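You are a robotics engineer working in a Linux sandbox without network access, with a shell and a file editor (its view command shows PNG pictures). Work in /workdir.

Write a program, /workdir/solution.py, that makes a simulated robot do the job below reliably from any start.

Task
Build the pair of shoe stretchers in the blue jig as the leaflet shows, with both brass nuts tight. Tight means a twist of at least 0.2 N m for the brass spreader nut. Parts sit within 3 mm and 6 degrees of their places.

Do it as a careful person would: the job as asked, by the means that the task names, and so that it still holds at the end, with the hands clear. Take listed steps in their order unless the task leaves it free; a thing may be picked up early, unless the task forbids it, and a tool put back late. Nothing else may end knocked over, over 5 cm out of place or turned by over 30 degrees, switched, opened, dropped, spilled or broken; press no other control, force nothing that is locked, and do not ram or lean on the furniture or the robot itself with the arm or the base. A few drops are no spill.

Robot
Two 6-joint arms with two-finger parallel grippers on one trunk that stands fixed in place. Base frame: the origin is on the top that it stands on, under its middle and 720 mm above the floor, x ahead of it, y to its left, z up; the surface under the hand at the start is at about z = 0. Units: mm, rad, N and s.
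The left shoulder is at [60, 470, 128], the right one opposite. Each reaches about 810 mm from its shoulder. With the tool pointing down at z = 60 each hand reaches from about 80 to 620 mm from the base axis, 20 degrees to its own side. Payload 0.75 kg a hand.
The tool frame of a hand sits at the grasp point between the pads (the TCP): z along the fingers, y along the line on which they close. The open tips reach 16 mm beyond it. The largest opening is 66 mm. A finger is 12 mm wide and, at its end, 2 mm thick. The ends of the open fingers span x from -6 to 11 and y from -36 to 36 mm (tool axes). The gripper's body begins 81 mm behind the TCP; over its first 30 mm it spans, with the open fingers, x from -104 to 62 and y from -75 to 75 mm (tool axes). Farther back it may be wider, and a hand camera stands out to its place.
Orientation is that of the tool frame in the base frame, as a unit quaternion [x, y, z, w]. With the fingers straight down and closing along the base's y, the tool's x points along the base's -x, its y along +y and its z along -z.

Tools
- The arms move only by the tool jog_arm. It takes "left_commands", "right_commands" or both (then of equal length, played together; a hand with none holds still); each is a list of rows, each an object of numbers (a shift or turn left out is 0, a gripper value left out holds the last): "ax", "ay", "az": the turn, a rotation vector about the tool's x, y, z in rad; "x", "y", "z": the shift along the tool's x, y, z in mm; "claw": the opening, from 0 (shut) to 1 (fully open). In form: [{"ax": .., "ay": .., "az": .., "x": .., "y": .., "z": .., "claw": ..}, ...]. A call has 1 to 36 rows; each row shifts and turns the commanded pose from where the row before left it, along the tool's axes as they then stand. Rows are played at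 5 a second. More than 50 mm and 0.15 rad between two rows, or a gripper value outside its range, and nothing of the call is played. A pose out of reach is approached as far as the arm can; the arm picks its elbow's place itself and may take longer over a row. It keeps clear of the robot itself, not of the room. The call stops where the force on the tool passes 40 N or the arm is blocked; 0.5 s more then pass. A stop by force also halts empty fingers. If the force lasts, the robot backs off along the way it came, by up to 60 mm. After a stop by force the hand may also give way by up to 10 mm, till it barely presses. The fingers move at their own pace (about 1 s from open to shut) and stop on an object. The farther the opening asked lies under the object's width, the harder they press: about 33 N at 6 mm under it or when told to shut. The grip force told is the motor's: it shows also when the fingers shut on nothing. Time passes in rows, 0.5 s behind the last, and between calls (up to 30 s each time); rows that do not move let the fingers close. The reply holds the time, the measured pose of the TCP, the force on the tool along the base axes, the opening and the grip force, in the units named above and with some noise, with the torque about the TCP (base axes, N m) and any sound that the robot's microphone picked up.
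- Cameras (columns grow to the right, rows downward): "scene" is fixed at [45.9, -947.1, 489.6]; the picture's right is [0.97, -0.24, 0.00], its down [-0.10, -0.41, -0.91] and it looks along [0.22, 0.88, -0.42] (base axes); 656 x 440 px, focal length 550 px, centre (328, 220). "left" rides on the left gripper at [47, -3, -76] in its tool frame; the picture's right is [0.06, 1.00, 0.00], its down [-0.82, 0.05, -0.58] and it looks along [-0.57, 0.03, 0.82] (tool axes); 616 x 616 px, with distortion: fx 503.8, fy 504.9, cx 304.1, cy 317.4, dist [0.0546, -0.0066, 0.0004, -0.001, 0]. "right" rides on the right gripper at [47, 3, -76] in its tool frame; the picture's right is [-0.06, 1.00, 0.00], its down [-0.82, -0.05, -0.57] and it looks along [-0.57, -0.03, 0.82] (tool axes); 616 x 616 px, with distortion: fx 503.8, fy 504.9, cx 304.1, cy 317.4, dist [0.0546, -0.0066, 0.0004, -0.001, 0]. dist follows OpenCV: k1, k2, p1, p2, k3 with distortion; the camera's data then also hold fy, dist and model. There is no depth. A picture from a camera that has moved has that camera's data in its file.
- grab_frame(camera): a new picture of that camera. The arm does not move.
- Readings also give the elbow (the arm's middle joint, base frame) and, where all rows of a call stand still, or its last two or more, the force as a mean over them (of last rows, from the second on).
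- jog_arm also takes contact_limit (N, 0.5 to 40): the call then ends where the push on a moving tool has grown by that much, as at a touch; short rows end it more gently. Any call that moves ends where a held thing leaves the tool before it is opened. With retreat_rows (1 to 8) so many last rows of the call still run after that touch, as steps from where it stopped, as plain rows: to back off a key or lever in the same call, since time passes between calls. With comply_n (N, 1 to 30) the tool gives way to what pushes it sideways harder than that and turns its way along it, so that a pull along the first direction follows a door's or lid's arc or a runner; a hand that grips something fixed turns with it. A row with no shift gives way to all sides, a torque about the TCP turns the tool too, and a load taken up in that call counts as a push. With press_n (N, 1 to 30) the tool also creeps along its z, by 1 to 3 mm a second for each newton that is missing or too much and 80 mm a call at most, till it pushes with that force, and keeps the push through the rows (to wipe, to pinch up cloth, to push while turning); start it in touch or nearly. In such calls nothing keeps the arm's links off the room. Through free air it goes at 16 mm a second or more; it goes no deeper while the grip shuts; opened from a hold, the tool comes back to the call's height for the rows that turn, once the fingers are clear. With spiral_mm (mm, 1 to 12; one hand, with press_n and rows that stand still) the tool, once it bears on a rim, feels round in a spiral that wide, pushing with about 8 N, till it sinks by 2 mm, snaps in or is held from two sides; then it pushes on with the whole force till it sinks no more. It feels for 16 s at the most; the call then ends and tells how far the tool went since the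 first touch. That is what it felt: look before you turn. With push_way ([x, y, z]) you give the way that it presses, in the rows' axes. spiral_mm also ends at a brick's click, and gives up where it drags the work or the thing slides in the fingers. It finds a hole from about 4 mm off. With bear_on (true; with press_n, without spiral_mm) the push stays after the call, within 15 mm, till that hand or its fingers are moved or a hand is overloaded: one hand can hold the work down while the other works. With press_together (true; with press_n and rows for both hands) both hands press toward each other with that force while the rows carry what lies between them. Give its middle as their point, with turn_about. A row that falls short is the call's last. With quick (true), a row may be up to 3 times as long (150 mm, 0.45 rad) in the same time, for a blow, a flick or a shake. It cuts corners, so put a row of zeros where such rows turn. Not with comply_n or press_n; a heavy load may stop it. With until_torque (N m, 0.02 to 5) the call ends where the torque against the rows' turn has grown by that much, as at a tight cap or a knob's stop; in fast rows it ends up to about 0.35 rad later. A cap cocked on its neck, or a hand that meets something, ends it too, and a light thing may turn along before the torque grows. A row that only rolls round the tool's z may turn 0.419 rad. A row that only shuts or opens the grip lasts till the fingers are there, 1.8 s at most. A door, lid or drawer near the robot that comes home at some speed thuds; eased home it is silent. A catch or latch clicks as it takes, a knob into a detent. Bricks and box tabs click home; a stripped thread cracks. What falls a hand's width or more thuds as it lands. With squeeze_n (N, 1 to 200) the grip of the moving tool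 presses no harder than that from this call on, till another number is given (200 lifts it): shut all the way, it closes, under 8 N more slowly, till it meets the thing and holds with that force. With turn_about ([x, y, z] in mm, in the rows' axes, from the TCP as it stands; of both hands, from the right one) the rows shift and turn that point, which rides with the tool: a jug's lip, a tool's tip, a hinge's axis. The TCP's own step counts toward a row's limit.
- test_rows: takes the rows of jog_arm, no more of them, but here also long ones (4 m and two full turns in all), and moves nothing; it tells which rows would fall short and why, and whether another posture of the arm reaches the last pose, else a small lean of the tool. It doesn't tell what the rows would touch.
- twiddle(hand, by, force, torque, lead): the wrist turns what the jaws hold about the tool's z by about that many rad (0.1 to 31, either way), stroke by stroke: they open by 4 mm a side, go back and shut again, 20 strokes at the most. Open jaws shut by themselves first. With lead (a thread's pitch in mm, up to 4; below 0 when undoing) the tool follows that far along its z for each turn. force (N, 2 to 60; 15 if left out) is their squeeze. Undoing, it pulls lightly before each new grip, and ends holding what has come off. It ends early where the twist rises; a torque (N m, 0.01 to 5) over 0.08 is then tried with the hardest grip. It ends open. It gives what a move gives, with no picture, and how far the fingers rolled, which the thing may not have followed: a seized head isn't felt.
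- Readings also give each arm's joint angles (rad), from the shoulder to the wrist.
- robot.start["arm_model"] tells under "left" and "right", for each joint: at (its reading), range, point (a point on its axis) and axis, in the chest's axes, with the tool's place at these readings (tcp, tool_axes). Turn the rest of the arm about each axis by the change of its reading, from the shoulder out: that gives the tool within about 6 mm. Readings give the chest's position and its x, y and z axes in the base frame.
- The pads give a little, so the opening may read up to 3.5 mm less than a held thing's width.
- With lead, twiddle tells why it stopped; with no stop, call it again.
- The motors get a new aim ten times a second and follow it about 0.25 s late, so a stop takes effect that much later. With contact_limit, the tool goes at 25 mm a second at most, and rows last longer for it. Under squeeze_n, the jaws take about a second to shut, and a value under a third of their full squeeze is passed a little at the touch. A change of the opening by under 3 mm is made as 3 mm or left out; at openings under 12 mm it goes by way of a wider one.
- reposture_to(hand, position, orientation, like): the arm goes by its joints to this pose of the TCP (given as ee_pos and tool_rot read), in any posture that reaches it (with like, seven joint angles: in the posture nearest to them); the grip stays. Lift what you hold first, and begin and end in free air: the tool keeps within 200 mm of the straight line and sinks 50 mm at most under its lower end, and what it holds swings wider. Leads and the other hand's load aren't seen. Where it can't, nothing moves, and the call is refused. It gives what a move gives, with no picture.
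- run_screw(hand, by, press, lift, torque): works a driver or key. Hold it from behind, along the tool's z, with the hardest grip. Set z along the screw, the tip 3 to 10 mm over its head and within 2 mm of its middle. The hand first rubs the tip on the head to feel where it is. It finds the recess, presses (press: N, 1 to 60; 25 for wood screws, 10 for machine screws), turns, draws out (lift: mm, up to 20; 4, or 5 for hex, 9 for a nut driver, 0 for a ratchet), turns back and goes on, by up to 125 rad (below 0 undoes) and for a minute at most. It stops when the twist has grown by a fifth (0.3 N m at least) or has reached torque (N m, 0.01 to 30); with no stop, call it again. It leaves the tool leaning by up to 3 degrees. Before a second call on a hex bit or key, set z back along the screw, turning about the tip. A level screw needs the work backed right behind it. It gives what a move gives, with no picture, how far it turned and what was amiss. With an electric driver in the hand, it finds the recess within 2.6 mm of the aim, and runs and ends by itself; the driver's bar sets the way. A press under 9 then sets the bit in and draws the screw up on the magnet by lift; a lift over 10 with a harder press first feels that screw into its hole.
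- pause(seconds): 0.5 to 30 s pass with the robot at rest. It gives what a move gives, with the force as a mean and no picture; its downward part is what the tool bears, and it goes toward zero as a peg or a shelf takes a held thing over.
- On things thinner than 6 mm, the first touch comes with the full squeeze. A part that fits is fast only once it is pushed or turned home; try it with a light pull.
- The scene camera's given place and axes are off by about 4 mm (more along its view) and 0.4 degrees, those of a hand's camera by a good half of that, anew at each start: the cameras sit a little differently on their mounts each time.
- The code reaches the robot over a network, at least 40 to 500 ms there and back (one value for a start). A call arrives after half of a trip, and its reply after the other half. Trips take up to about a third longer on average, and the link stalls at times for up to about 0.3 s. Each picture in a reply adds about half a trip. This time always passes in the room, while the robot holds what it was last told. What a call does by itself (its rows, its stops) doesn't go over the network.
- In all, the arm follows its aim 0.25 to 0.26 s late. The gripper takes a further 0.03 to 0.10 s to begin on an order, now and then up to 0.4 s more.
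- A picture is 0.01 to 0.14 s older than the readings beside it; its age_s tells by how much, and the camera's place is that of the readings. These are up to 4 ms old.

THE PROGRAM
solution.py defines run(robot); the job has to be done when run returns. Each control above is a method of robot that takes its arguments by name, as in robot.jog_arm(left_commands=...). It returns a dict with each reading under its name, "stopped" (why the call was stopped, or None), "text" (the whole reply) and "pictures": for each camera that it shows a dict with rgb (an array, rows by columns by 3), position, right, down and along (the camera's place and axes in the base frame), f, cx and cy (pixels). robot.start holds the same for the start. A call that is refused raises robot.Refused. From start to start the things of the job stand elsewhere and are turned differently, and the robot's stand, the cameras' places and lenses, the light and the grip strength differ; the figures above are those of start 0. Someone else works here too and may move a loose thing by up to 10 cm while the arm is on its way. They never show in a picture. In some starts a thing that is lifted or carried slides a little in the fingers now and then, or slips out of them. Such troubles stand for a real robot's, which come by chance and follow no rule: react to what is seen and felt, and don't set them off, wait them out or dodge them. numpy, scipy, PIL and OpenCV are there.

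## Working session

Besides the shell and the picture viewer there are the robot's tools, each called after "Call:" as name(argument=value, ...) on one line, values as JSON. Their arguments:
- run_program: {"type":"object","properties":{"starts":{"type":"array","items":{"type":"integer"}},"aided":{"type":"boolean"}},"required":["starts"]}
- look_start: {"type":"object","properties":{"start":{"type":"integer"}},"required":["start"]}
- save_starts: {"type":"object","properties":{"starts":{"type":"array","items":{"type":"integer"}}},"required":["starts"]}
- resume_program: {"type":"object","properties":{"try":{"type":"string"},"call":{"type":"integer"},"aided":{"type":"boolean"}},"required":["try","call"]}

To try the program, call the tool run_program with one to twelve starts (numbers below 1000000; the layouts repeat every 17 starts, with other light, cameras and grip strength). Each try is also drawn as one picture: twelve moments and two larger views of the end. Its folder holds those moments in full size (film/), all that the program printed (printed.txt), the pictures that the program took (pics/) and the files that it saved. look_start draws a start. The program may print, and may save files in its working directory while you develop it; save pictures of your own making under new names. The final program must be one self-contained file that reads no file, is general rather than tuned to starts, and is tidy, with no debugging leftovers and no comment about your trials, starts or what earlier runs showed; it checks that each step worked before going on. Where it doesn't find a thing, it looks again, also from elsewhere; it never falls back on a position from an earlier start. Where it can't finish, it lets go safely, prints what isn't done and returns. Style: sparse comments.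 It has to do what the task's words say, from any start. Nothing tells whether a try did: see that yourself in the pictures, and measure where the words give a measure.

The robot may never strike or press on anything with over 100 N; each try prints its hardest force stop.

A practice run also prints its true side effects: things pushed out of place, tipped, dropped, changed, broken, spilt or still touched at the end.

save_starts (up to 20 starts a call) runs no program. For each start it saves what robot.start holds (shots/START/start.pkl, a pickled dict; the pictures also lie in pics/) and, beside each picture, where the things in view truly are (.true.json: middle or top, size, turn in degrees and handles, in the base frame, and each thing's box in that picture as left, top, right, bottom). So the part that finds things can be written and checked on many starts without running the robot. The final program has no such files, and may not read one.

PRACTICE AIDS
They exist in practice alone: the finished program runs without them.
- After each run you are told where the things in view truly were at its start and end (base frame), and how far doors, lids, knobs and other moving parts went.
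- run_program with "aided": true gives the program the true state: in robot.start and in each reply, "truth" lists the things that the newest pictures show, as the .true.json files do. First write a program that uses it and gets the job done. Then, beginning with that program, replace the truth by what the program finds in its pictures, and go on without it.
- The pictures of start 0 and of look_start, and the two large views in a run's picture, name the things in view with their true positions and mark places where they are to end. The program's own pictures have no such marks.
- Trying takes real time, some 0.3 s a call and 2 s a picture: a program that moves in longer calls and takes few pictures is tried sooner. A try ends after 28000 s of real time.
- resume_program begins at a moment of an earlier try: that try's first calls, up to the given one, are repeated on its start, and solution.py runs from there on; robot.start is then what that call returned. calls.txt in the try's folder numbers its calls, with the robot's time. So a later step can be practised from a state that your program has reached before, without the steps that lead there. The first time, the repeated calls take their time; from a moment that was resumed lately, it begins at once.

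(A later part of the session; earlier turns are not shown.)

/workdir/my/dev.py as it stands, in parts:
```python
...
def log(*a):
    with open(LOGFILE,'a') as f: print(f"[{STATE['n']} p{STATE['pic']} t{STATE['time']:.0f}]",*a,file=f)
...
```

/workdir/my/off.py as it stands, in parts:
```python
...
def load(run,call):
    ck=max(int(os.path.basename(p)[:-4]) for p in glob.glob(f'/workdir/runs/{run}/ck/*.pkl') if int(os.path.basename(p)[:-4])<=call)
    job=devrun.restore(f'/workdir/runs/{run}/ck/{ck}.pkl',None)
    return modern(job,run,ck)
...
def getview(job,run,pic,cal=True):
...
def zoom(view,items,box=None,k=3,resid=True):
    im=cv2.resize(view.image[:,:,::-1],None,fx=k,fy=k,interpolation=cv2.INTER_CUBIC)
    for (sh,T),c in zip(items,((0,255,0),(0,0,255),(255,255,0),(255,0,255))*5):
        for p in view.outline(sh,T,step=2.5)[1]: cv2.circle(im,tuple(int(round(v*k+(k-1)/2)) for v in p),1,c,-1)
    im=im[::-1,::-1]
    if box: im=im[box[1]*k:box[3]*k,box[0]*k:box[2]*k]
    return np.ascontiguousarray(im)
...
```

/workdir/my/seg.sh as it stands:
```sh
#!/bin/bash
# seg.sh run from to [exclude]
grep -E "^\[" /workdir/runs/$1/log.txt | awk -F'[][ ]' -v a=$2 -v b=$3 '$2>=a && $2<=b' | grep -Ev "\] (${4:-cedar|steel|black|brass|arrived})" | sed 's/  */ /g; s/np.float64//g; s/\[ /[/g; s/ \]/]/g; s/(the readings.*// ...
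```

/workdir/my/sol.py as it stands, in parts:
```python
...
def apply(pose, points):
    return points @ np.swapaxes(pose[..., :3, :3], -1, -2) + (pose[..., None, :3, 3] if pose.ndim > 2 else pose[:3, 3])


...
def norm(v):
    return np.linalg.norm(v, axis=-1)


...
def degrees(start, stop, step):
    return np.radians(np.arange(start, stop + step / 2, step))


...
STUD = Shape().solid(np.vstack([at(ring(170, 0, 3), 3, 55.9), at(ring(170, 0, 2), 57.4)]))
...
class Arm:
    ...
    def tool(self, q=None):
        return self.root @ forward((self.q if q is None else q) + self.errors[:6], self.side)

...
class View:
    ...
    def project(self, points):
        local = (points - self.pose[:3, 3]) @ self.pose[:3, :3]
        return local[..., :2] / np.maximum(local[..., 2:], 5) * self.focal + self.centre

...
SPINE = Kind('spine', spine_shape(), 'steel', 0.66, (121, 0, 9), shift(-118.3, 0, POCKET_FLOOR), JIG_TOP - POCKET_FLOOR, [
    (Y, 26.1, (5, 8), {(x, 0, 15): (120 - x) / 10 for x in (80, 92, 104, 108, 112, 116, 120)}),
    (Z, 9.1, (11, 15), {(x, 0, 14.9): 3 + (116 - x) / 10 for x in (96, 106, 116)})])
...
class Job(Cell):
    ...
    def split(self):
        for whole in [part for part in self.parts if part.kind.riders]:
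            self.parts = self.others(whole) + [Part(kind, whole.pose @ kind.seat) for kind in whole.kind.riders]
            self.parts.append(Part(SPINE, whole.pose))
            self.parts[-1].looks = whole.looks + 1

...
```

```bash
cd /workdir/my; cat > t42.py <<'EOF'
from off import *
sol.LOG=lambda *a:None
ims=[]
for run,call,pic,box in (('022_start44',373,116,None),('022_start37',332,107,None),('022_start26',415,None,None)):
    job=load(run,call)
    if pic is None:
        pic=int([l for l in open(f'/workdir/runs/{run}/log.txt') if l.startswith('[420 ') ][0].split()[1][1:])
    v=getview(job,run,pic); part=v.arm.load; st=1 if v.arm.name=='left' else -1
    sp=[p for p in job.parts if p.kind is SPINE]; sp=min(sp,key=lambda p:norm(p.place-v.tool[:3,3]))
    c=v.project(apply(v.tool@part.pose,np.array([0,0,8.]))); c=615-c.round().astype(int)
    print(run,pic,v.tool[2,:3],c)
    c=np.clip(c,160,456)
    ims.append(zoom(v,[(part.shape,v.tool@part.pose),(STUD,sp.pose)],(c[0]-160,c[1]-160,c[0]+160,c[1]+160),2))
cv2.imwrite('o.png',(np.clip(np.hstack(ims)/255.,0,1)**0.6*255).astype(np.uint8))
EOF
python3 t42.py;  W=130 ./seg.sh 022_start26 398 447 "cedar|steel|black|brass|arrived|way|settle|--|plan|touch|STOPPED|spine|load" | head -30
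```

```text
022_start44 116 [ 0.54  0.01 -0.84] [318 367]
022_start37 107 [-0.  0. -1.] [324 388]
022_start26 127 [ 0.56  0.   -0.83] [313 354]
[398 p120 t851] gripped 29.4 30.0
[402 p122 t859] slid 0.79 0.93 [-0.84 0.02 1.88 0.39 5.57 0.04]
[404 p123 t861] miss [-0.34 5.92 41.34] slack [-0.18 0.29 -0.21]
[410 p124 t874] miss [0.88 0.43 -0.92] slack [-0.16 -0.13 -0.05]
[413 p125 t880] miss [-0.05 -0.54 1.04] slack [-0.23 0.07 -0.07]
[414 p125 t882] down [1.49 -2.42 39.38]
[414 p125 t882] BLOCKED
[417 p126 t887] miss [-3.68 3.68 45.68] slack [0.02 0.33 -0.23]
[419 p127 t890] miss [0.38 0.64 2.64] slack [0.07 -0.03 0.07]
[420 p127 t893] down [1.48 -2.33 39.26]
[420 p127 t893] BLOCKED
[423 p128 t897] miss [-5.2 0.93 49.16] slack [0.03 0.22 -0.28]
[427 p129 t905] miss [0.49 0.81 0.55] slack [-0.08 -0.07 -0.05]
[429 p130 t908] miss [1.16 -0.29 -1.12] slack [-0.08 -0.02 -0.11]
[433 p131 t917] miss [0.04 -0.32 -0.74] slack [0.06 0.07 -0.05]
[434 p131 t919] down [0.92 -2.1 39.28]
[434 p131 t919] BLOCKED
[437 p132 t923] miss [-6.33 3.25 47.36] slack [0.02 0.25 -0.2]
[439 p133 t927] miss [0.4 0.43 0.84] slack [-0.19 -0.28 0.05]
[440 p133 t929] down [1.46 -1.86 39.37]
[440 p133 t929] BLOCKED
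[443 p134 t933] miss [-2.74 4.95 43.18] slack [0.07 0.12 -0.18]
[446 p135 t939] miss [-0.27 -0.05 0.01] slack [-0.06 -0.12 -0.02]
[447 p135 t942] down [1.45 -2.2 39.22]
[447 p135 t942] BLOCKED
```

View /workdir/my/o.png

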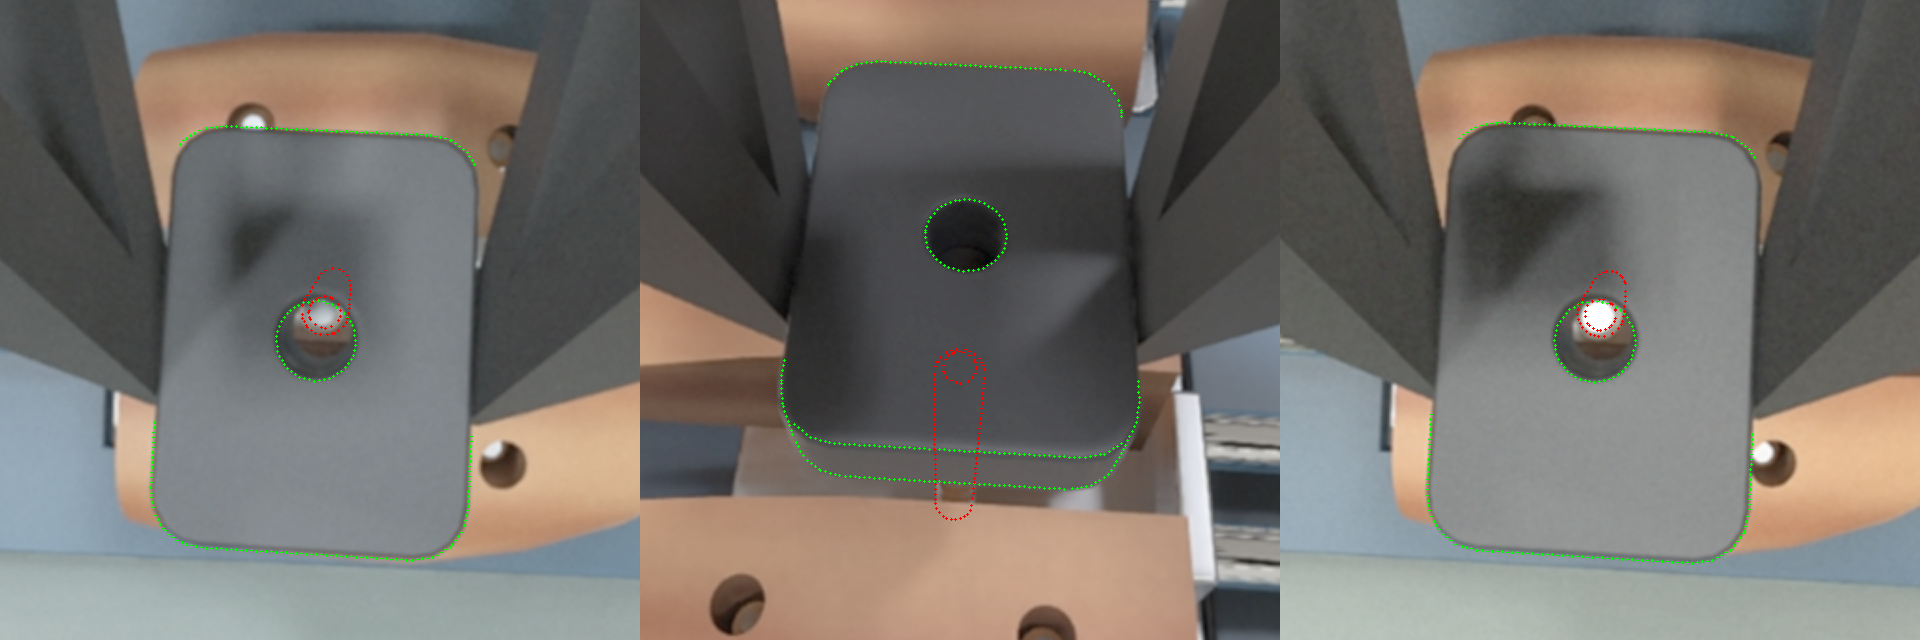

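```bash
cd /workdir/my; cat > blk.py <<'EOF'
import sys,re,glob,collections
from off import *
tot=collections.defaultdict(list)
for run in sorted(sum((glob.glob(f'/workdir/runs/{r}_start*') for r in sys.argv[1:]),[])):
    name=os.path.basename(run); ck=None; seq=''; kind=None
    for l in open(run+'/log.txt'):
        m=re.match(r'\[(\d+) p(\d+) t\d+\] (\S+) ?(.*)',l)
        if not m: continue
        if m[3]=='--': ck=int(m[1]); kind=m[4].split()[0]
        if m[3]=='gripped': seq=''
        if m[3]=='BLOCKED': seq+='B'
        if m[3]=='SET' or seq=='BBBBB':
            tilt=''
            if kind=='wedge':
                job=load(name,ck); a=next(a for a in job.arms if a.load); P=a.load.pose
                tilt=f'{np.degrees(np.arcsin(P[0,2])):.0f}/{a.width:.0f}'
            tot[kind].append((name[-2:],tilt,len(seq))); seq=''
for k,v in tot.items():
    print(k,len(v),'blocked',[(a,b,c) for a,b,c in v if c])
print([(b,c) for a,b,c in tot['wedge'] if not c])
EOF
python3 blk.py 021 022 | sed "s/'//g"
```

```text
spine 40 blocked [(19, , 1), (18, , 1), (28, , 1), (49, , 1)]
left 39 blocked [(18, , 1)]
right 38 blocked [(33, , 1)]
heel 37 blocked [(25, , 1), (26, , 1)]
wedge 38 blocked [(30, 33/30, 1), (33, -1/30, 1), (26, 35/30, 5), (37, 0/30, 3), (38, -2/30, 1), (44, 33/30, 5), (49, -1/30, 1)]
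nut 36 blocked [(19, , 2), (31, , 1), (18, , 1), (36, , 1), (38, , 1), (44, , 2)]
[(-1/30, 0), (-30/30, 0), (-44/40, 0), (-44/40, 0), (1/30, 0), (-29/30, 0), (-1/30, 0), (3/30, 0), (-30/30, 0), (32/30, 0), (-0/30, 0), (-30/30, 0), (-1/30, 0), (-1/30, 0), (-0/30, 0), (-30/30, 0), (-1/30, 0), (-30/30, 0), (-2/30, 0), (-30/30, 0), (-30/30, 0), (-29/30, 0), (-0/30, 0), (-38/30, 0), (-1/30, 0), (-45/40, 0), (-1/30, 0), (-1/30, 0), (-2/30, 0), (-30/30, 0), (-30/30, 0)]
```

```bash
cd /workdir/my; ls; cat build.sh; wc -l src/*
```

```text
__pycache__
a.png
an8.py
an8b.py
an9.py
arr.py
b.png
blk.py
build.sh
c.png
cal1.py
cal2.py
cal3.py
cal4.py
cal5.py
calls.py
cams1.pkl
cams2.pkl
cams3.pkl
crop.py
dev.py
devrun.py
e1.py
e10.py
e11.py
e12.py
e13.py
e2.py
e3.py
e4.py
e5.py
e6.py
e7.py
e8.py
e9.py
ed.py
fit2.py
fit_heel.py
fit_rest.py
fit_rest2.py
fit_spine.py
fric.py
fric2.py
heel.pkl
jigmean.npy
kin.py
lg.sh
mont.py
nut.pkl
o.png
o1.txt
o2.txt
off.py
ovs.py
parts0.pkl
parts0.py
parts10.pkl
parts13.pkl
parts15.pkl
parts5.pkl
parts6.pkl
parts7.pkl
parts9.pkl
replay.py
scenes0.png
scenes1.png
scenes2.png
seg.sh
shapefit.py
sheet.py
sol.py
spine.pkl
spine2.pkl
spine3.pkl
src
src_018
src_019
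src_020
src_021
src_021b
src_022
strokes.py
t1.py
t10.py
t11.py
t12.py
t13.py
t14.py
t15.py
t16.py
t17.py
t18.py
t19.py
t2.py
t20.py
t21.py
t22.py
t23.py
t24.py
t25.py
t26.py
t27.py
t28.py
t29.py
t3.py
t30.py
t31.py
t32.py
t33.py
t34.py
t35.py
t36.py
t37.py
t38.py
t39.py
t4.py
t40.py
t41.py
t42.py
t5.py
t6.py
t7.py
t8.py
t9.py
toe.pkl
toe2.pkl
truth.py
vis0.py
wedge.pkl
xlib.py
#!/bin/bash
cd /workdir/my; cat src/[a-z]_*.py > sol.py
    80 src/a_geometry.py
   206 src/b_shapes.py
   279 src/c_arm.py
   273 src/d_vision.py
   329 src/e_parts.py
   206 src/f_cell.py
   136 src/g_plan.py
   587 src/h_job.py
  2096 total
```

```bash
cd /workdir/my; cat src/a_geometry.py src/b_shapes.py src/c_arm.py
```

```text
"""Builds the two shoe stretchers in the jig.

Each arm calibrates itself on the jig, finds the parts by fitting their outlines to its pictures, and sets
them in place in the leaflet's order. Lengths are in mm. The work frame has its origin on the table under the
middle of the jig, x toward the toe end and z up.
"""
import collections
import contextlib
import functools
import itertools

import cv2
import numpy as np
from scipy.spatial import ConvexHull
from scipy.spatial.transform import Rotation

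cv2.setNumThreads(1)
X, Y, Z = np.eye(3)


def LOG(*a):
    pass


class Trouble(Exception):
    """A step went wrong and has to be tried again."""


# ---------------------------------------------------------------- poses

def make(position=(0, 0, 0), rotation=np.eye(3)):
    position, rotation = np.asarray(position, float), np.asarray(rotation, float)
    pose = np.zeros(np.broadcast_shapes(position.shape[:-1], rotation.shape[:-2]) + (4, 4))
    pose[..., :3, :3], pose[..., :3, 3], pose[..., 3, 3] = rotation, position, 1
    return pose


def shift(x=0.0, y=0.0, z=0.0):
    return make((x, y, z))


def turn(axis, angle):
    angle = np.asarray(angle, float)[..., None, None]
    k = np.cross(np.eye(3), axis)
    return make(rotation=np.eye(3) + np.sin(angle) * k + (1 - np.cos(angle)) * (k @ k))


def inv(pose):
    back = np.swapaxes(pose[..., :3, :3], -1, -2)
    return make(-(back @ pose[..., :3, 3:])[..., 0], back)


def apply(pose, points):
    return points @ np.swapaxes(pose[..., :3, :3], -1, -2) + (pose[..., None, :3, 3] if pose.ndim > 2 else pose[:3, 3])


def exp6(twist):
    return make(twist[..., :3], Rotation.from_rotvec(twist[..., 3:]).as_matrix())


def log6(pose):
    return np.concatenate([pose[..., :3, 3], Rotation.from_matrix(pose[..., :3, :3]).as_rotvec()], -1)


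def norm(v):
    return np.linalg.norm(v, axis=-1)


def unit(v):
    return v / norm(v)[..., None]


def stiffness(*sigmas):
    return np.diag(1 / np.array(sigmas, float) ** 2)


def degrees(start, stop, step):
    return np.radians(np.arange(start, stop + step / 2, step))


# ---------------------------------------------------------------- shapes

def box(x0, x1, y0, y1):
    return np.array([[x0, y0], [x1, y0], [x1, y1], [x0, y1]], float)


def ring(x, y, radius, count=16):
    a = np.arange(count) * 2 * np.pi / count
    return np.c_[x + radius * np.cos(a), y + radius * np.sin(a)]


def rounded(x0, x1, y0, y1, radius):
    a = degrees(180, 270, 22.5)
    centres = box(x0 + radius, x1 - radius, y0 + radius, y1 - radius)
    return np.vstack([c + radius * np.c_[np.cos(a + k * np.pi / 2), np.sin(a + k * np.pi / 2)]
                      for k, c in enumerate(centres)])


def at(outline, *heights):
    return np.vstack([np.c_[outline, np.full(len(outline), float(z))] for z in heights])


def planes_of(points):
    return np.unique(np.round(ConvexHull(points).equations, 5), axis=0)


def outside(planes, points):
    """How far each point lies outside a convex solid, at least."""
    return (points @ planes[:, :3].T + planes[:, 3]).max(-1)


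def skin(points, spacing):
    """Points spread over the hull of the given ones."""
    found = []
    for corners in points[ConvexHull(points).simplices]:
        n = int(norm(corners - np.roll(corners, 1, 0)).max() / spacing * 1.5) + 1
        i, j = np.triu_indices(n + 1)
        found.append(np.c_[i, j - i, n - j] / n @ corners)
    found = np.vstack([points] + found)
    return found[np.unique(np.round(found / spacing), axis=0, return_index=True)[1]]


class Shape:
    """Convex solids together with the edges that can show in a picture."""

    def __init__(self):
        self.solids, self.corners, self.lines, self.holes, self.tint = [], [], [], [], None

    def solid(self, points, sharp=50, drawn=True):
        hull = ConvexHull(points)
        self.solids.append(planes_of(points))
        self.corners.append(points[hull.vertices])
        normals = hull.equations[:, :3]
        for face, k in itertools.product(range(len(normals) if drawn else 0), range(3)):
            other, ends = hull.neighbors[face, k], points[np.delete(hull.simplices[face], k)]
            bend = normals[face] @ normals[other]
            if other > face and bend < 0.999999:
                self.line(*ends, normals[face], normals[other], bend < np.cos(np.radians(sharp)))
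        return self

    def line(self, a, b, normal, other, sharp=True):
        stops = np.linspace(a, b, int(np.ceil(norm(b - a) / 12)) + 1)
        self.lines += [np.r_[p, q, normal, other, sharp] for p, q in zip(stops, stops[1:])]

    def loop(self, points, normal):
        for a, b in zip(points, np.roll(points, -1, 0)):
            self.line(a, b, normal, normal)
        return self

    def bore(self, x, y, radius, dark=False):
        rim, planes = ring(x, y, radius), self.solids[0]
        upper = planes[planes[:, 2] > 0.05]
        top = (-(rim @ upper[:, :2].T + upper[:, 3]) / upper[:, 2]).min(1)
        if dark:
            self.holes += [(np.array([x, y, top.mean()]), Z, radius), (np.array([x, y, 0]), -Z, radius)]
        return self.loop(np.c_[rim, top], Z).loop(at(rim, 0), -Z)

    def include(self, other, offset):
        self.solids += [planes_of(points + offset) for points in other.corners]
        self.corners += [points + offset for points in other.corners]
        self.lines += list(other.edges + np.r_[offset, offset, np.zeros(7)])

    def edges(self):
        return np.array(self.lines)

    def hull(self):
        points = np.vstack(self.corners)
        return points[ConvexHull(points).vertices]

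    def middle(self):
        return (self.hull.min(0) + self.hull.max(0)) / 2

    def radius(self):
        return norm(self.hull - self.middle).max()

    def surface(self):
        return np.vstack([skin(points, 3.0) for points in self.corners])

    def sparse(self):
        return skin(self.hull, 8.0)

    def patches(self):
        """Points spread evenly over the surface, and normals as long as the area that each stands for."""
        hulls, count = [ConvexHull(points) for points in self.corners], 500
        a, b, c = np.swapaxes(np.concatenate([hull.points[hull.simplices] for hull in hulls]), 0, 1)
        area, steps = np.cumsum(norm(np.cross(b - a, c - a)) / 2), np.arange(count) + 0.5
        i, uv = np.searchsorted(area, steps / count * area[-1]), np.outer(steps, (0.7549, 0.5698)) % 1
        u, v = np.where(uv.sum(1) > 1, 1 - uv.T, uv.T)[..., None]
        normals = np.vstack([hull.equations[:, :3] for hull in hulls])[i] * area[-1] / count
        return np.float32(a[i] + u * (b - a)[i] + v * (c - a)[i]), np.float32(normals)

    def envelope(self):
        ways = unit(np.array([v for v in itertools.product((-2, -1, 0, 1, 2), repeat=3) if np.gcd.reduce(v) == 1]))
        return np.c_[ways, -(ways @ self.hull.T).max(1)]

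    def hides(self, eye, points):
        hidden = np.zeros(len(points), bool)
        for planes in self.solids:
            a = planes[:, :3] @ eye + planes[:, 3] + 0.25
            b = points @ planes[:, :3].T + planes[:, 3] + 0.25
            t = a / np.where(a == b, 1e-9, a - b)
            enter = np.where((a > 0) & (b <= 0), t, 0).max(1)
            leave = np.where((a <= 0) & (b > 0), t, 1).min(1)
            hidden |= (enter < leave) & ~((a > 0) & (b > 0)).any(1)
        return hidden


STUD = Shape().solid(np.vstack([at(ring(170, 0, 3), 3, 55.9), at(ring(170, 0, 2), 57.4)]))


def spine_shape():
    shape = Shape().solid(at(rounded(0, 57.85, -14.7, 14.7, 4.3), 0, 4))
    shape.solid(at(rounded(132.2, 205.8, -29.7, 29.7, 4.3), 0, 4))
    for x in (51.7, 133.4):
        shape.solid(at(box(x, x + 4.5, -13.85, 13.85), 3, 20.9))
    for y in (-8.53, 8.53):
        shape.solid(at(ring(y, 14.9, 4.55, 20), 54.7, 134.4)[:, [2, 0, 1]])
    for x, y, top in ((9.8, 0, 30.5), (34.8, 0, 30.5), (157.9, -25, 30.5), (157.9, 25, 30.5), (196, -23, 24.3),
                      (196, 23, 24.3)):
        shape.solid(np.vstack([at(ring(x, y, 3), 3, top - 3.1), at(ring(x, y, 1.6), top)]))
    return shape.solid(STUD.hull)


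def toe_shape(hand):
    section = np.array([(0, 0), (.9, 0), (.97, .2), (1, .33), (.96, .58), (.86, .76), (.66, .93), (.45, .99), (0, 1)])
    stations = ((0, 28.9, 33.4), (17.8, 32.5, 33.4), (44.1, 33, 33.3), (61.1, 30.65, 29.6), (76.7, 26.4, 24.5),
                (89.7, 20.2, 19.3), (100, 12, 14.2), (105.2, 3.7, 9.25))
    points = np.vstack([at(section * [hand * width, height], x)[:, [2, 0, 1]] for x, width, height in stations])
    return Shape().solid(points).bore(18, 15 * hand, 3.5, True).bore(56, 13 * hand, 3.5, True)


def heel_shape():
    a, points = degrees(-90, 90, 15), []
    for z, half, length, bend in ((0, 20.55, 52.55, 30.4), (5.15, 22.8, 54.65, 32.5), (27.4, 22.5, 54.3, 31.85),
                                  (38.3, 20.25, 51.85, 30.35), (42.3, 17.1, 48, 28)):
        back = np.c_[-bend - (length - bend) * np.cos(a), half * np.sin(a)]
        points.append(at(np.vstack([back, [[0, half - 0.8], [0, 0.8 - half]]]), z))
    return Shape().solid(np.vstack(points)).bore(-15.1, 0, 3.5, True).bore(-40.1, 0, 3.5, True)


def wedge_shape():
    shape = Shape().solid(at(rounded(-15, 15, -20, 20, 5), 18, 26.9))
    shape.solid(np.vstack([at(box(-15, 15, -6.65, 6.65), 0), at(box(-15, 15, -9.45, 9.45), 18.4)]))
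    return shape.bore(0, 0, 3.8)


def nut_shape():
    return Shape().solid(at(ring(0, 0, 12.85, 32), 0, 12)).bore(0, 0, 3.3)


TABLE, MAT, JIG_TOP, POCKET_FLOOR, STATION, TABLE_EDGE = 0.7, 11.0, 25.0, 21.8, 55.0, 525.0
JIG_RIM = rounded(-135, 135, -104.9, 104.9, 7.8)
JIG = Shape().solid(at(JIG_RIM, MAT, JIG_TOP), sharp=180)


def bench_shape():
    shape = Shape().solid(at(JIG_RIM, MAT, JIG_TOP), drawn=False).loop(at(JIG_RIM, JIG_TOP), Z)
    for y, (x0, x1, half) in itertools.product((-STATION, STATION), ((12.4, 88.95, 31.25), (-119.55, -59.1, 16.25))):
        rim = at(box(x0, x1, y - half, y + half), JIG_TOP)
        for a, b, wall in zip(rim, np.roll(rim, -1, 0), (Y, -X, -Y, X)):
            shape.line(a, b, wall, Z)
    return shape.loop(at(box(-146.4, 146.1, -416.6, 416.6), MAT - 0.25), Z)


BENCH = bench_shape()
PEGS = Shape().solid(at(ring(0, 365, 2.7, 8), MAT, 23)).solid(at(ring(75, 365, 2.7, 8), MAT, 23))
BOARD = at(box(-150, 150, -420, 420), -50, MAT)

MAX_OPENING, FINGERTIP, PAD_MIDDLE = 66.0, 16.0, 2.5
FINGER = np.vstack([at(box(-3.5, 8.5, 0, 2), 16), at(box(-25, 30, 1, 23), -44), at(box(-19, 24, 1, 25), -74)])
HAND_BODY = [at(box(-22, 27, -76, 76), -72, -98), at(box(25, 62, -14, 14), -63, -90),
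             at(box(-108, -22, -23, 23), -80, -128), at(box(-32, 32, -42, 42), -95, -230)]


def fingers(opening):
    return [(FINGER + Y * opening / 2) * [1, side, 1] for side in (-1, 1)]


# ---------------------------------------------------------------- arms

UPPER_ARM, FOREARM, HAND = np.array([59.55, 0, 300]), 300.0, 199.75
LOWEST = np.array([-2.95, -1.72, 0.42, -2.9, 0.3, -2.93])
HIGHEST = np.array([2.95, 1.15, 2.95, 2.9, 2.1, 2.93])
PLAY = np.array([5, 11.5, 9, 3, 1, 4.3]) / 1000
DROOP = np.array([0, 18, 0, 0, 0, 0]) / 1000
SWAY = np.array([10, 0, 0, 8, 0, 8]) / 1000
ARCH = np.array([0, -1, 0, 0, 0.7, 0])
OFFSET_STEP = np.array([8, 8, 8, 0.03, 0.03, 0.03])
ROLL_LIMIT = 2.75
TRAVEL = np.array([2, 2, 1.5, 1, 1, 0.7])
DOWN = turn(Y, np.pi)
CALIBRATION_PRIOR = stiffness(*[0.04] * 6, 30, 30, 6, 0.008, 0.008, 0.06, *[2.5] * 3, *[0.005] * 3)
VIEW_NOISE = np.diag(np.array([0.3] * 3 + [0.001] * 3) ** 2)


def forward(q, side):
    """The tool's pose seen from the shoulder."""
    q = np.moveaxis(q, -1, 0)
    return (turn(Z, -side * q[0]) @ turn(Y, q[1]) @ make(UPPER_ARM) @ turn(Y, q[2]) @ shift(z=FOREARM)
            @ turn(Z, -side * q[3]) @ turn(Y, q[4]) @ shift(z=HAND) @ turn(Z, -side * q[5]))


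def inverse(pose, side):
    wrist = pose[..., :3, 3] - HAND * pose[..., :3, 2]
    heading, upper = np.arctan2(wrist[..., 1], wrist[..., 0]), norm(UPPER_ARM)
    bend = np.arccos(np.clip((norm(wrist) ** 2 - upper ** 2 - FOREARM ** 2) / (2 * upper * FOREARM), -1, 1))
    crook = np.arctan2(UPPER_ARM[0], UPPER_ARM[2])
    lean = (np.arctan2(norm(wrist[..., :2]), wrist[..., 2]) - crook
            - np.arctan2(FOREARM * np.sin(bend), upper + FOREARM * np.cos(bend)))
    m = inv(turn(Z, heading) @ turn(Y, lean + bend + crook)) @ pose
    return np.stack([-side * heading, lean, bend + crook, -side * np.arctan2(m[..., 1, 2], m[..., 0, 2]),
                     np.arccos(np.clip(m[..., 2, 2], -1, 1)), -side * np.arctan2(m[..., 2, 1], -m[..., 2, 0])], -1)


def way_in(tool):
    """The direction nearest to straight up along which the fingers can leave a part."""
    return unit(Z - tool[2, 1] * tool[:3, 1])


def camera_pose(picture):
    axes = np.array([picture['right'], picture['down'], picture['along']]).T
    return make(picture['position'], Rotation.from_matrix(axes).as_matrix())


class Arm:
    """One arm. Its joint offsets, its place and its camera's mount are learnt from pictures of the bench."""

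    def __init__(self, robot, name):
        self.robot, self.name, self.side = robot, name, 1 if name == 'left' else -1
        reply = robot.pause(seconds=1)
        angles = np.delete(reply[name + '_joint angles'], 2)
        self.shoulder = np.array(reply[name + '_ee_pos']) - forward(angles, self.side)[:3, 3]
        self.read(reply)
        self.offset, self.approaches = np.zeros(6), 0
        self.restart()
        self.base, self.mounts = make(self.shoulder), []
        self.first = self.picture()
        self.errors, self.spread, self.sightings = np.zeros(18), np.linalg.inv(CALIBRATION_PRIOR), []
        self.load, self.width, self.mat_tones, self.mat = None, 0.0, [], np.zeros(3, np.float32)

    def read(self, reply):
        pose = forward(np.delete(reply[self.name + '_joint angles'], 2), self.side)
        pose[:3, 3] = reply[self.name + '_ee_pos'] - self.shoulder
        self.q, self.opening = inverse(pose, self.side), reply[self.name + '_gripper_width']
        self.twist = -pose[:3, 2] @ reply[self.name + '_moment']
        return reply

    def call(self, control, **arguments):
        try:
            return self.read(getattr(self.robot, control)(**arguments))
        except self.robot.Refused as refusal:
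            self.restart()
            raise Trouble(f'the robot refused a move: {refusal}')

    @property
    def calibrated(self):
        return len(self.sightings) >= 9

    @property
    def dropped(self):
        return self.load and self.opening < self.width - 6

    def picture(self):
        picture = self.robot.grab_frame(camera=self.name)['pictures'][self.name]
        self.mounts.append(log6(inv(make(self.shoulder) @ forward(self.q, self.side)) @ camera_pose(picture)))
        self.mount = exp6(np.median(self.mounts, 0))
        return picture

    def joints_at(self, told):
        """The joint readings that go with a camera pose as the robot tells it."""
        return inverse(make(-self.shoulder) @ told @ inv(self.mount), self.side)

    @property
    def root(self):
        return self.base @ exp6(self.errors[6:12])

    @property
    def eye(self):
        return self.mount @ exp6(self.errors[12:])

    def tool(self, q=None):
        return self.root @ forward((self.q if q is None else q) + self.errors[:6], self.side)

    def solve(self, pose):
        """Joint readings for tool poses, and how far they keep from the joints' limits."""
        q = inverse(inv(self.root) @ pose, self.side) - self.errors[:6]
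        low, high = np.minimum(q, q + self.errors[:6]), np.maximum(q, q + self.errors[:6])
        return q, np.minimum(low - LOWEST, HIGHEST - high).min(-1)

    def camera_model(self, q):
        """Camera poses at these readings, and their change with each calibration value."""
        e = (self.errors + np.vstack([np.zeros(18), np.eye(18) * 1e-5]))
        poses = ((self.base @ exp6(e[:, 6:12])) @ forward(q[:, None] + e[:, :6], self.side)
                 @ (self.mount @ exp6(e[:, 12:])))
        change = log6((inv(poses[:, :1]) @ poses[:, 1:]).reshape(-1, 4, 4)).reshape(-1, 18, 6) / 1e-5
        return poses[:, 0], np.swapaxes(change, 1, 2)

    def doubt(self, cameras, jacobians):
        """The covariance of these camera poses, and how many pixels the bench may seem out of place from them."""
        spread = jacobians @ self.spread @ np.swapaxes(jacobians, 1, 2) + VIEW_NOISE
        sigma = np.sqrt(np.diagonal(spread, axis1=1, axis2=2))
        angle = sigma[:, 3:5].max(1) + sigma[:, :3].max(1) / np.maximum(cameras[:, 2, 3] - MAT, 60)
        return spread, 2 * self.first['f'] * angle

    def learn(self, told, camera, information):
        weight = np.linalg.inv(np.linalg.inv(information + 1e-6 * np.eye(6)) + VIEW_NOISE)
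        self.sightings.append((told, camera, weight))
        told, cameras, weights = map(np.array, zip(*self.sightings))
        q, trust = self.joints_at(told), np.ones(len(told))
        for _ in range(4):
            poses, jacobian = self.camera_model(q)
            miss = log6(inv(poses) @ cameras)
            weighted = np.swapaxes(jacobian, 1, 2) @ weights * trust[:, None, None]
            self.spread = np.linalg.inv(CALIBRATION_PRIOR + (weighted @ jacobian).sum(0))
            step = self.spread @ (np.einsum('nij,nj->i', weighted, miss) - CALIBRATION_PRIOR @ self.errors)
            self.errors = self.errors + step
            miss -= jacobian @ step
            trust = 1 / (1 + np.einsum('ni,nij,nj->n', miss, weights, miss) / 25)

    def jog(self, rows, **options):
        return self.call('jog_arm', **{self.name + '_commands': rows}, **options)

    def wrist(self, q):
        return forward(q, self.side) @ shift(z=-HAND)

    def lead(self, q):
        """The pose to ask for, so that the motors aim at these angles."""
        wrist, offset = self.wrist(q), exp6(self.offset)
        return make(wrist[..., :3, 3] + offset[:3, 3], offset[:3, :3] @ wrist[..., :3, :3]) @ shift(z=HAND)

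    def restart(self, command=None):
        self.command = (self.q if command is None else command).copy()
        self.aim, self.way, self.sent = self.q.copy(), np.zeros(6), self.lead(self.command)

    def rows_to(self, command):
        for count in itertools.count(int(np.abs(command - self.command).max() / 0.2) + 1):
            poses = np.concatenate([[self.sent], self.lead(np.linspace(self.command, command, count + 1)[1:])])
            steps = log6(inv(poses[:-1]) @ poses[1:])
            if norm(steps[:, :3]).max() <= 45 and norm(steps[:, 3:]).max() <= 0.145:
                self.command, self.sent = command, poses[-1]
                return [dict(zip(('x', 'y', 'z', 'ax', 'ay', 'az'), map(float, step))) for step in steps]

    def follow(self, path, opening=None, gain=1.0, **options):
        """Go through joint readings, leading each joint by its droop and, the way it moves, by its friction's play.

        This share of what is missed at the end is added to later moves; with none, the hand may be touching.
        """
        run, rows, start = np.zeros(6), [], self.command
        for q in path:
            move = np.where(np.abs(q - self.aim) > 0.0008, q - self.aim, 0)
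            self.way, run = np.where(move, np.sign(move), self.way), np.where(move * run < 0, 0, run) + move
            self.aim = self.aim + move
            rows += self.rows_to(self.aim + self.way * PLAY - DROOP * np.sin(self.aim[1] + 0.2))
        if opening is not None:
            rows[0]['claw'] = float(np.clip(opening / MAX_OPENING, 0, 1))
        for first in range(0, len(rows), 36):
            reply = self.jog(rows[first:first + 36], **options)
            if reply['stopped'] and 'contact_limit' in options and not self.dropped:
                line = np.linspace(start, self.command, 100)
                LOG('touch')
                return self.restart(line[norm((self.tool(line) - self.tool())[:, :3, 3]).argmin()])
            if reply['stopped']:
                self.restart()
                raise Trouble(f'the {self.name} arm was stopped on its way')
            if self.dropped:
                self.restart(self.q if first + 36 < len(rows) else self.command)
                raise Trouble(f'the {self.load.kind.name} has slipped out')
        LOG('arrived', self.name, round(gain, 2), self.lag.round(1), *(v.round(4).tolist() for v in (self.q, self.command - self.q, run)), self.offset * [1, 1, 1, 1e3, 1e3, 1e3])
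        if 'out of reach' not in reply['text']:
            self.correct(gain, np.clip(np.abs(run) / 0.008 + [0, 1, 1, 0, 1, 0], 0, 1))
        elif norm(self.lag) > 6 or f'row {len(rows) - first}:' in reply['text']:
            LOG('short', [line for line in reply['text'].split('\n') if 'out of reach' in line])
            self.restart()
            raise Trouble(f'the {self.name} arm does not reach that far')
        if gain and norm(self.lag) > 18:
            raise Trouble(f'the {self.name} arm is held up by something')

    def correct(self, gain, moved):
        """Learn from what the joints have missed, as far as they have moved at all."""
        wanted, reached = self.wrist(np.array([self.aim, self.aim + moved * (self.q - self.aim)]))
        miss = np.r_[(wanted - reached)[:3, 3], log6(wanted @ inv(reached))[3:]]
        self.offset = self.offset + np.clip(gain * miss, -OFFSET_STEP, OFFSET_STEP)
        self.approaches *= gain < 1

    @property
    def lag(self):
        return (self.tool() - self.tool(self.aim))[:3, 3]

    def glide(self, target, step=12.0, **options):
        """Go in a straight line."""
        start = self.tool(self.aim)
        twist = log6(inv(start) @ target)
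        count = int(max(norm(twist[:3]) / step, norm(twist[3:]) / 0.1)) + 1
        path, margin = self.solve(start @ exp6(np.linspace(0, twist, count + 1)[1:]))
        if margin.min() < -0.1 or np.abs(np.diff([self.aim, *path], axis=0)).max() > 1:
            raise Trouble(f'the {self.name} arm cannot go that way')
        self.follow(path, **options)

    def settle(self, target, up, points, tolerance, depth=4.0, tries=5):
        """Come down onto a pose, always in the same way, till these points of the tool's frame are in place."""
        path = self.solve(make(np.outer((8, 18, 18, 15, 12, 9, 6, 3, 0), up)) @ target)[0]
        path += np.outer((0, 1, 1, 0.67, 0.33, 0, 0, 0, 0), SWAY)
        for _ in range(tries):
            self.follow(path[int(self.over(target) > -1.5):], gain=0.9 / min(self.approaches + 1, 3.5))
            self.approaches += 1
            miss = apply(self.tool(), points) - apply(target, points)
            LOG('settle', self.approaches, miss.ravel())
            if norm(miss[:, :2]).max() < tolerance and abs(miss[0, 2]) < depth:
                break

    def lower(self, target, way=Z):
        """Go down gently to a pose, and a little on if the joints stick short of it. Tells what is left."""
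        self.glide(target, 3, gain=0, contact_limit=16)
        if 2.5 < self.lag[2] < 5.5:
            self.glide(make(-2.5 * way) @ target, 1.3, gain=0, contact_limit=16)
        return self.over(target)

    def creep(self, target, band):
        """Go down in small steps till the tool is no more than a band's height over a pose."""
        for _ in range(8):
            if self.over(target) > band and self.lag[2] < 10:
                step = np.clip(self.over(target) - band - 1.5, 1.3, 9)
                self.glide(shift(z=-step) @ self.tool(self.aim), 3, gain=0, contact_limit=16)

    def over(self, pose):
        return self.tool()[2, 3] - pose[2, 3]

    def relax(self):
        """Take the strain off the joints, so that the hand stays where it is when it lets go."""
        self.aim, self.way = self.q.copy(), np.zeros(6)
        self.follow([self.aim], gain=0)

    def withdraw(self, distance=55, gain=1.0):
        target = make(distance * (Z if self.load else way_in(self.tool()))) @ self.tool(self.aim)
        if self.solve(target)[1] > -0.08:
            self.glide(target, 7, gain=gain)
        else:
            self.follow(self.aim + np.outer(np.arange(1, 9) * distance / 4400, ARCH), gain=gain)

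    def roll(self, angle, opening=None):
        """Turn the hand about its own axis, clockwise as seen from behind."""
        count = int(abs(angle) / 0.41) + 1
        row = {'az': float(angle / count), **({} if opening is None else {'claw': opening / MAX_OPENING})}
        if self.jog([row] * count)['stopped']:
            self.restart()
            raise Trouble(f'the {self.name} hand was stopped in a turn')
        self.sent = self.sent @ turn(Z, angle)
        self.command[5] -= self.side * angle
        self.aim[5] -= self.side * angle

    def room_to_roll(self, way):
        return ROLL_LIMIT + way * self.side * self.aim[5]

    def grip(self, opening):
        self.jog([{'claw': float(np.clip(opening / MAX_OPENING, 0, 1))}])
```

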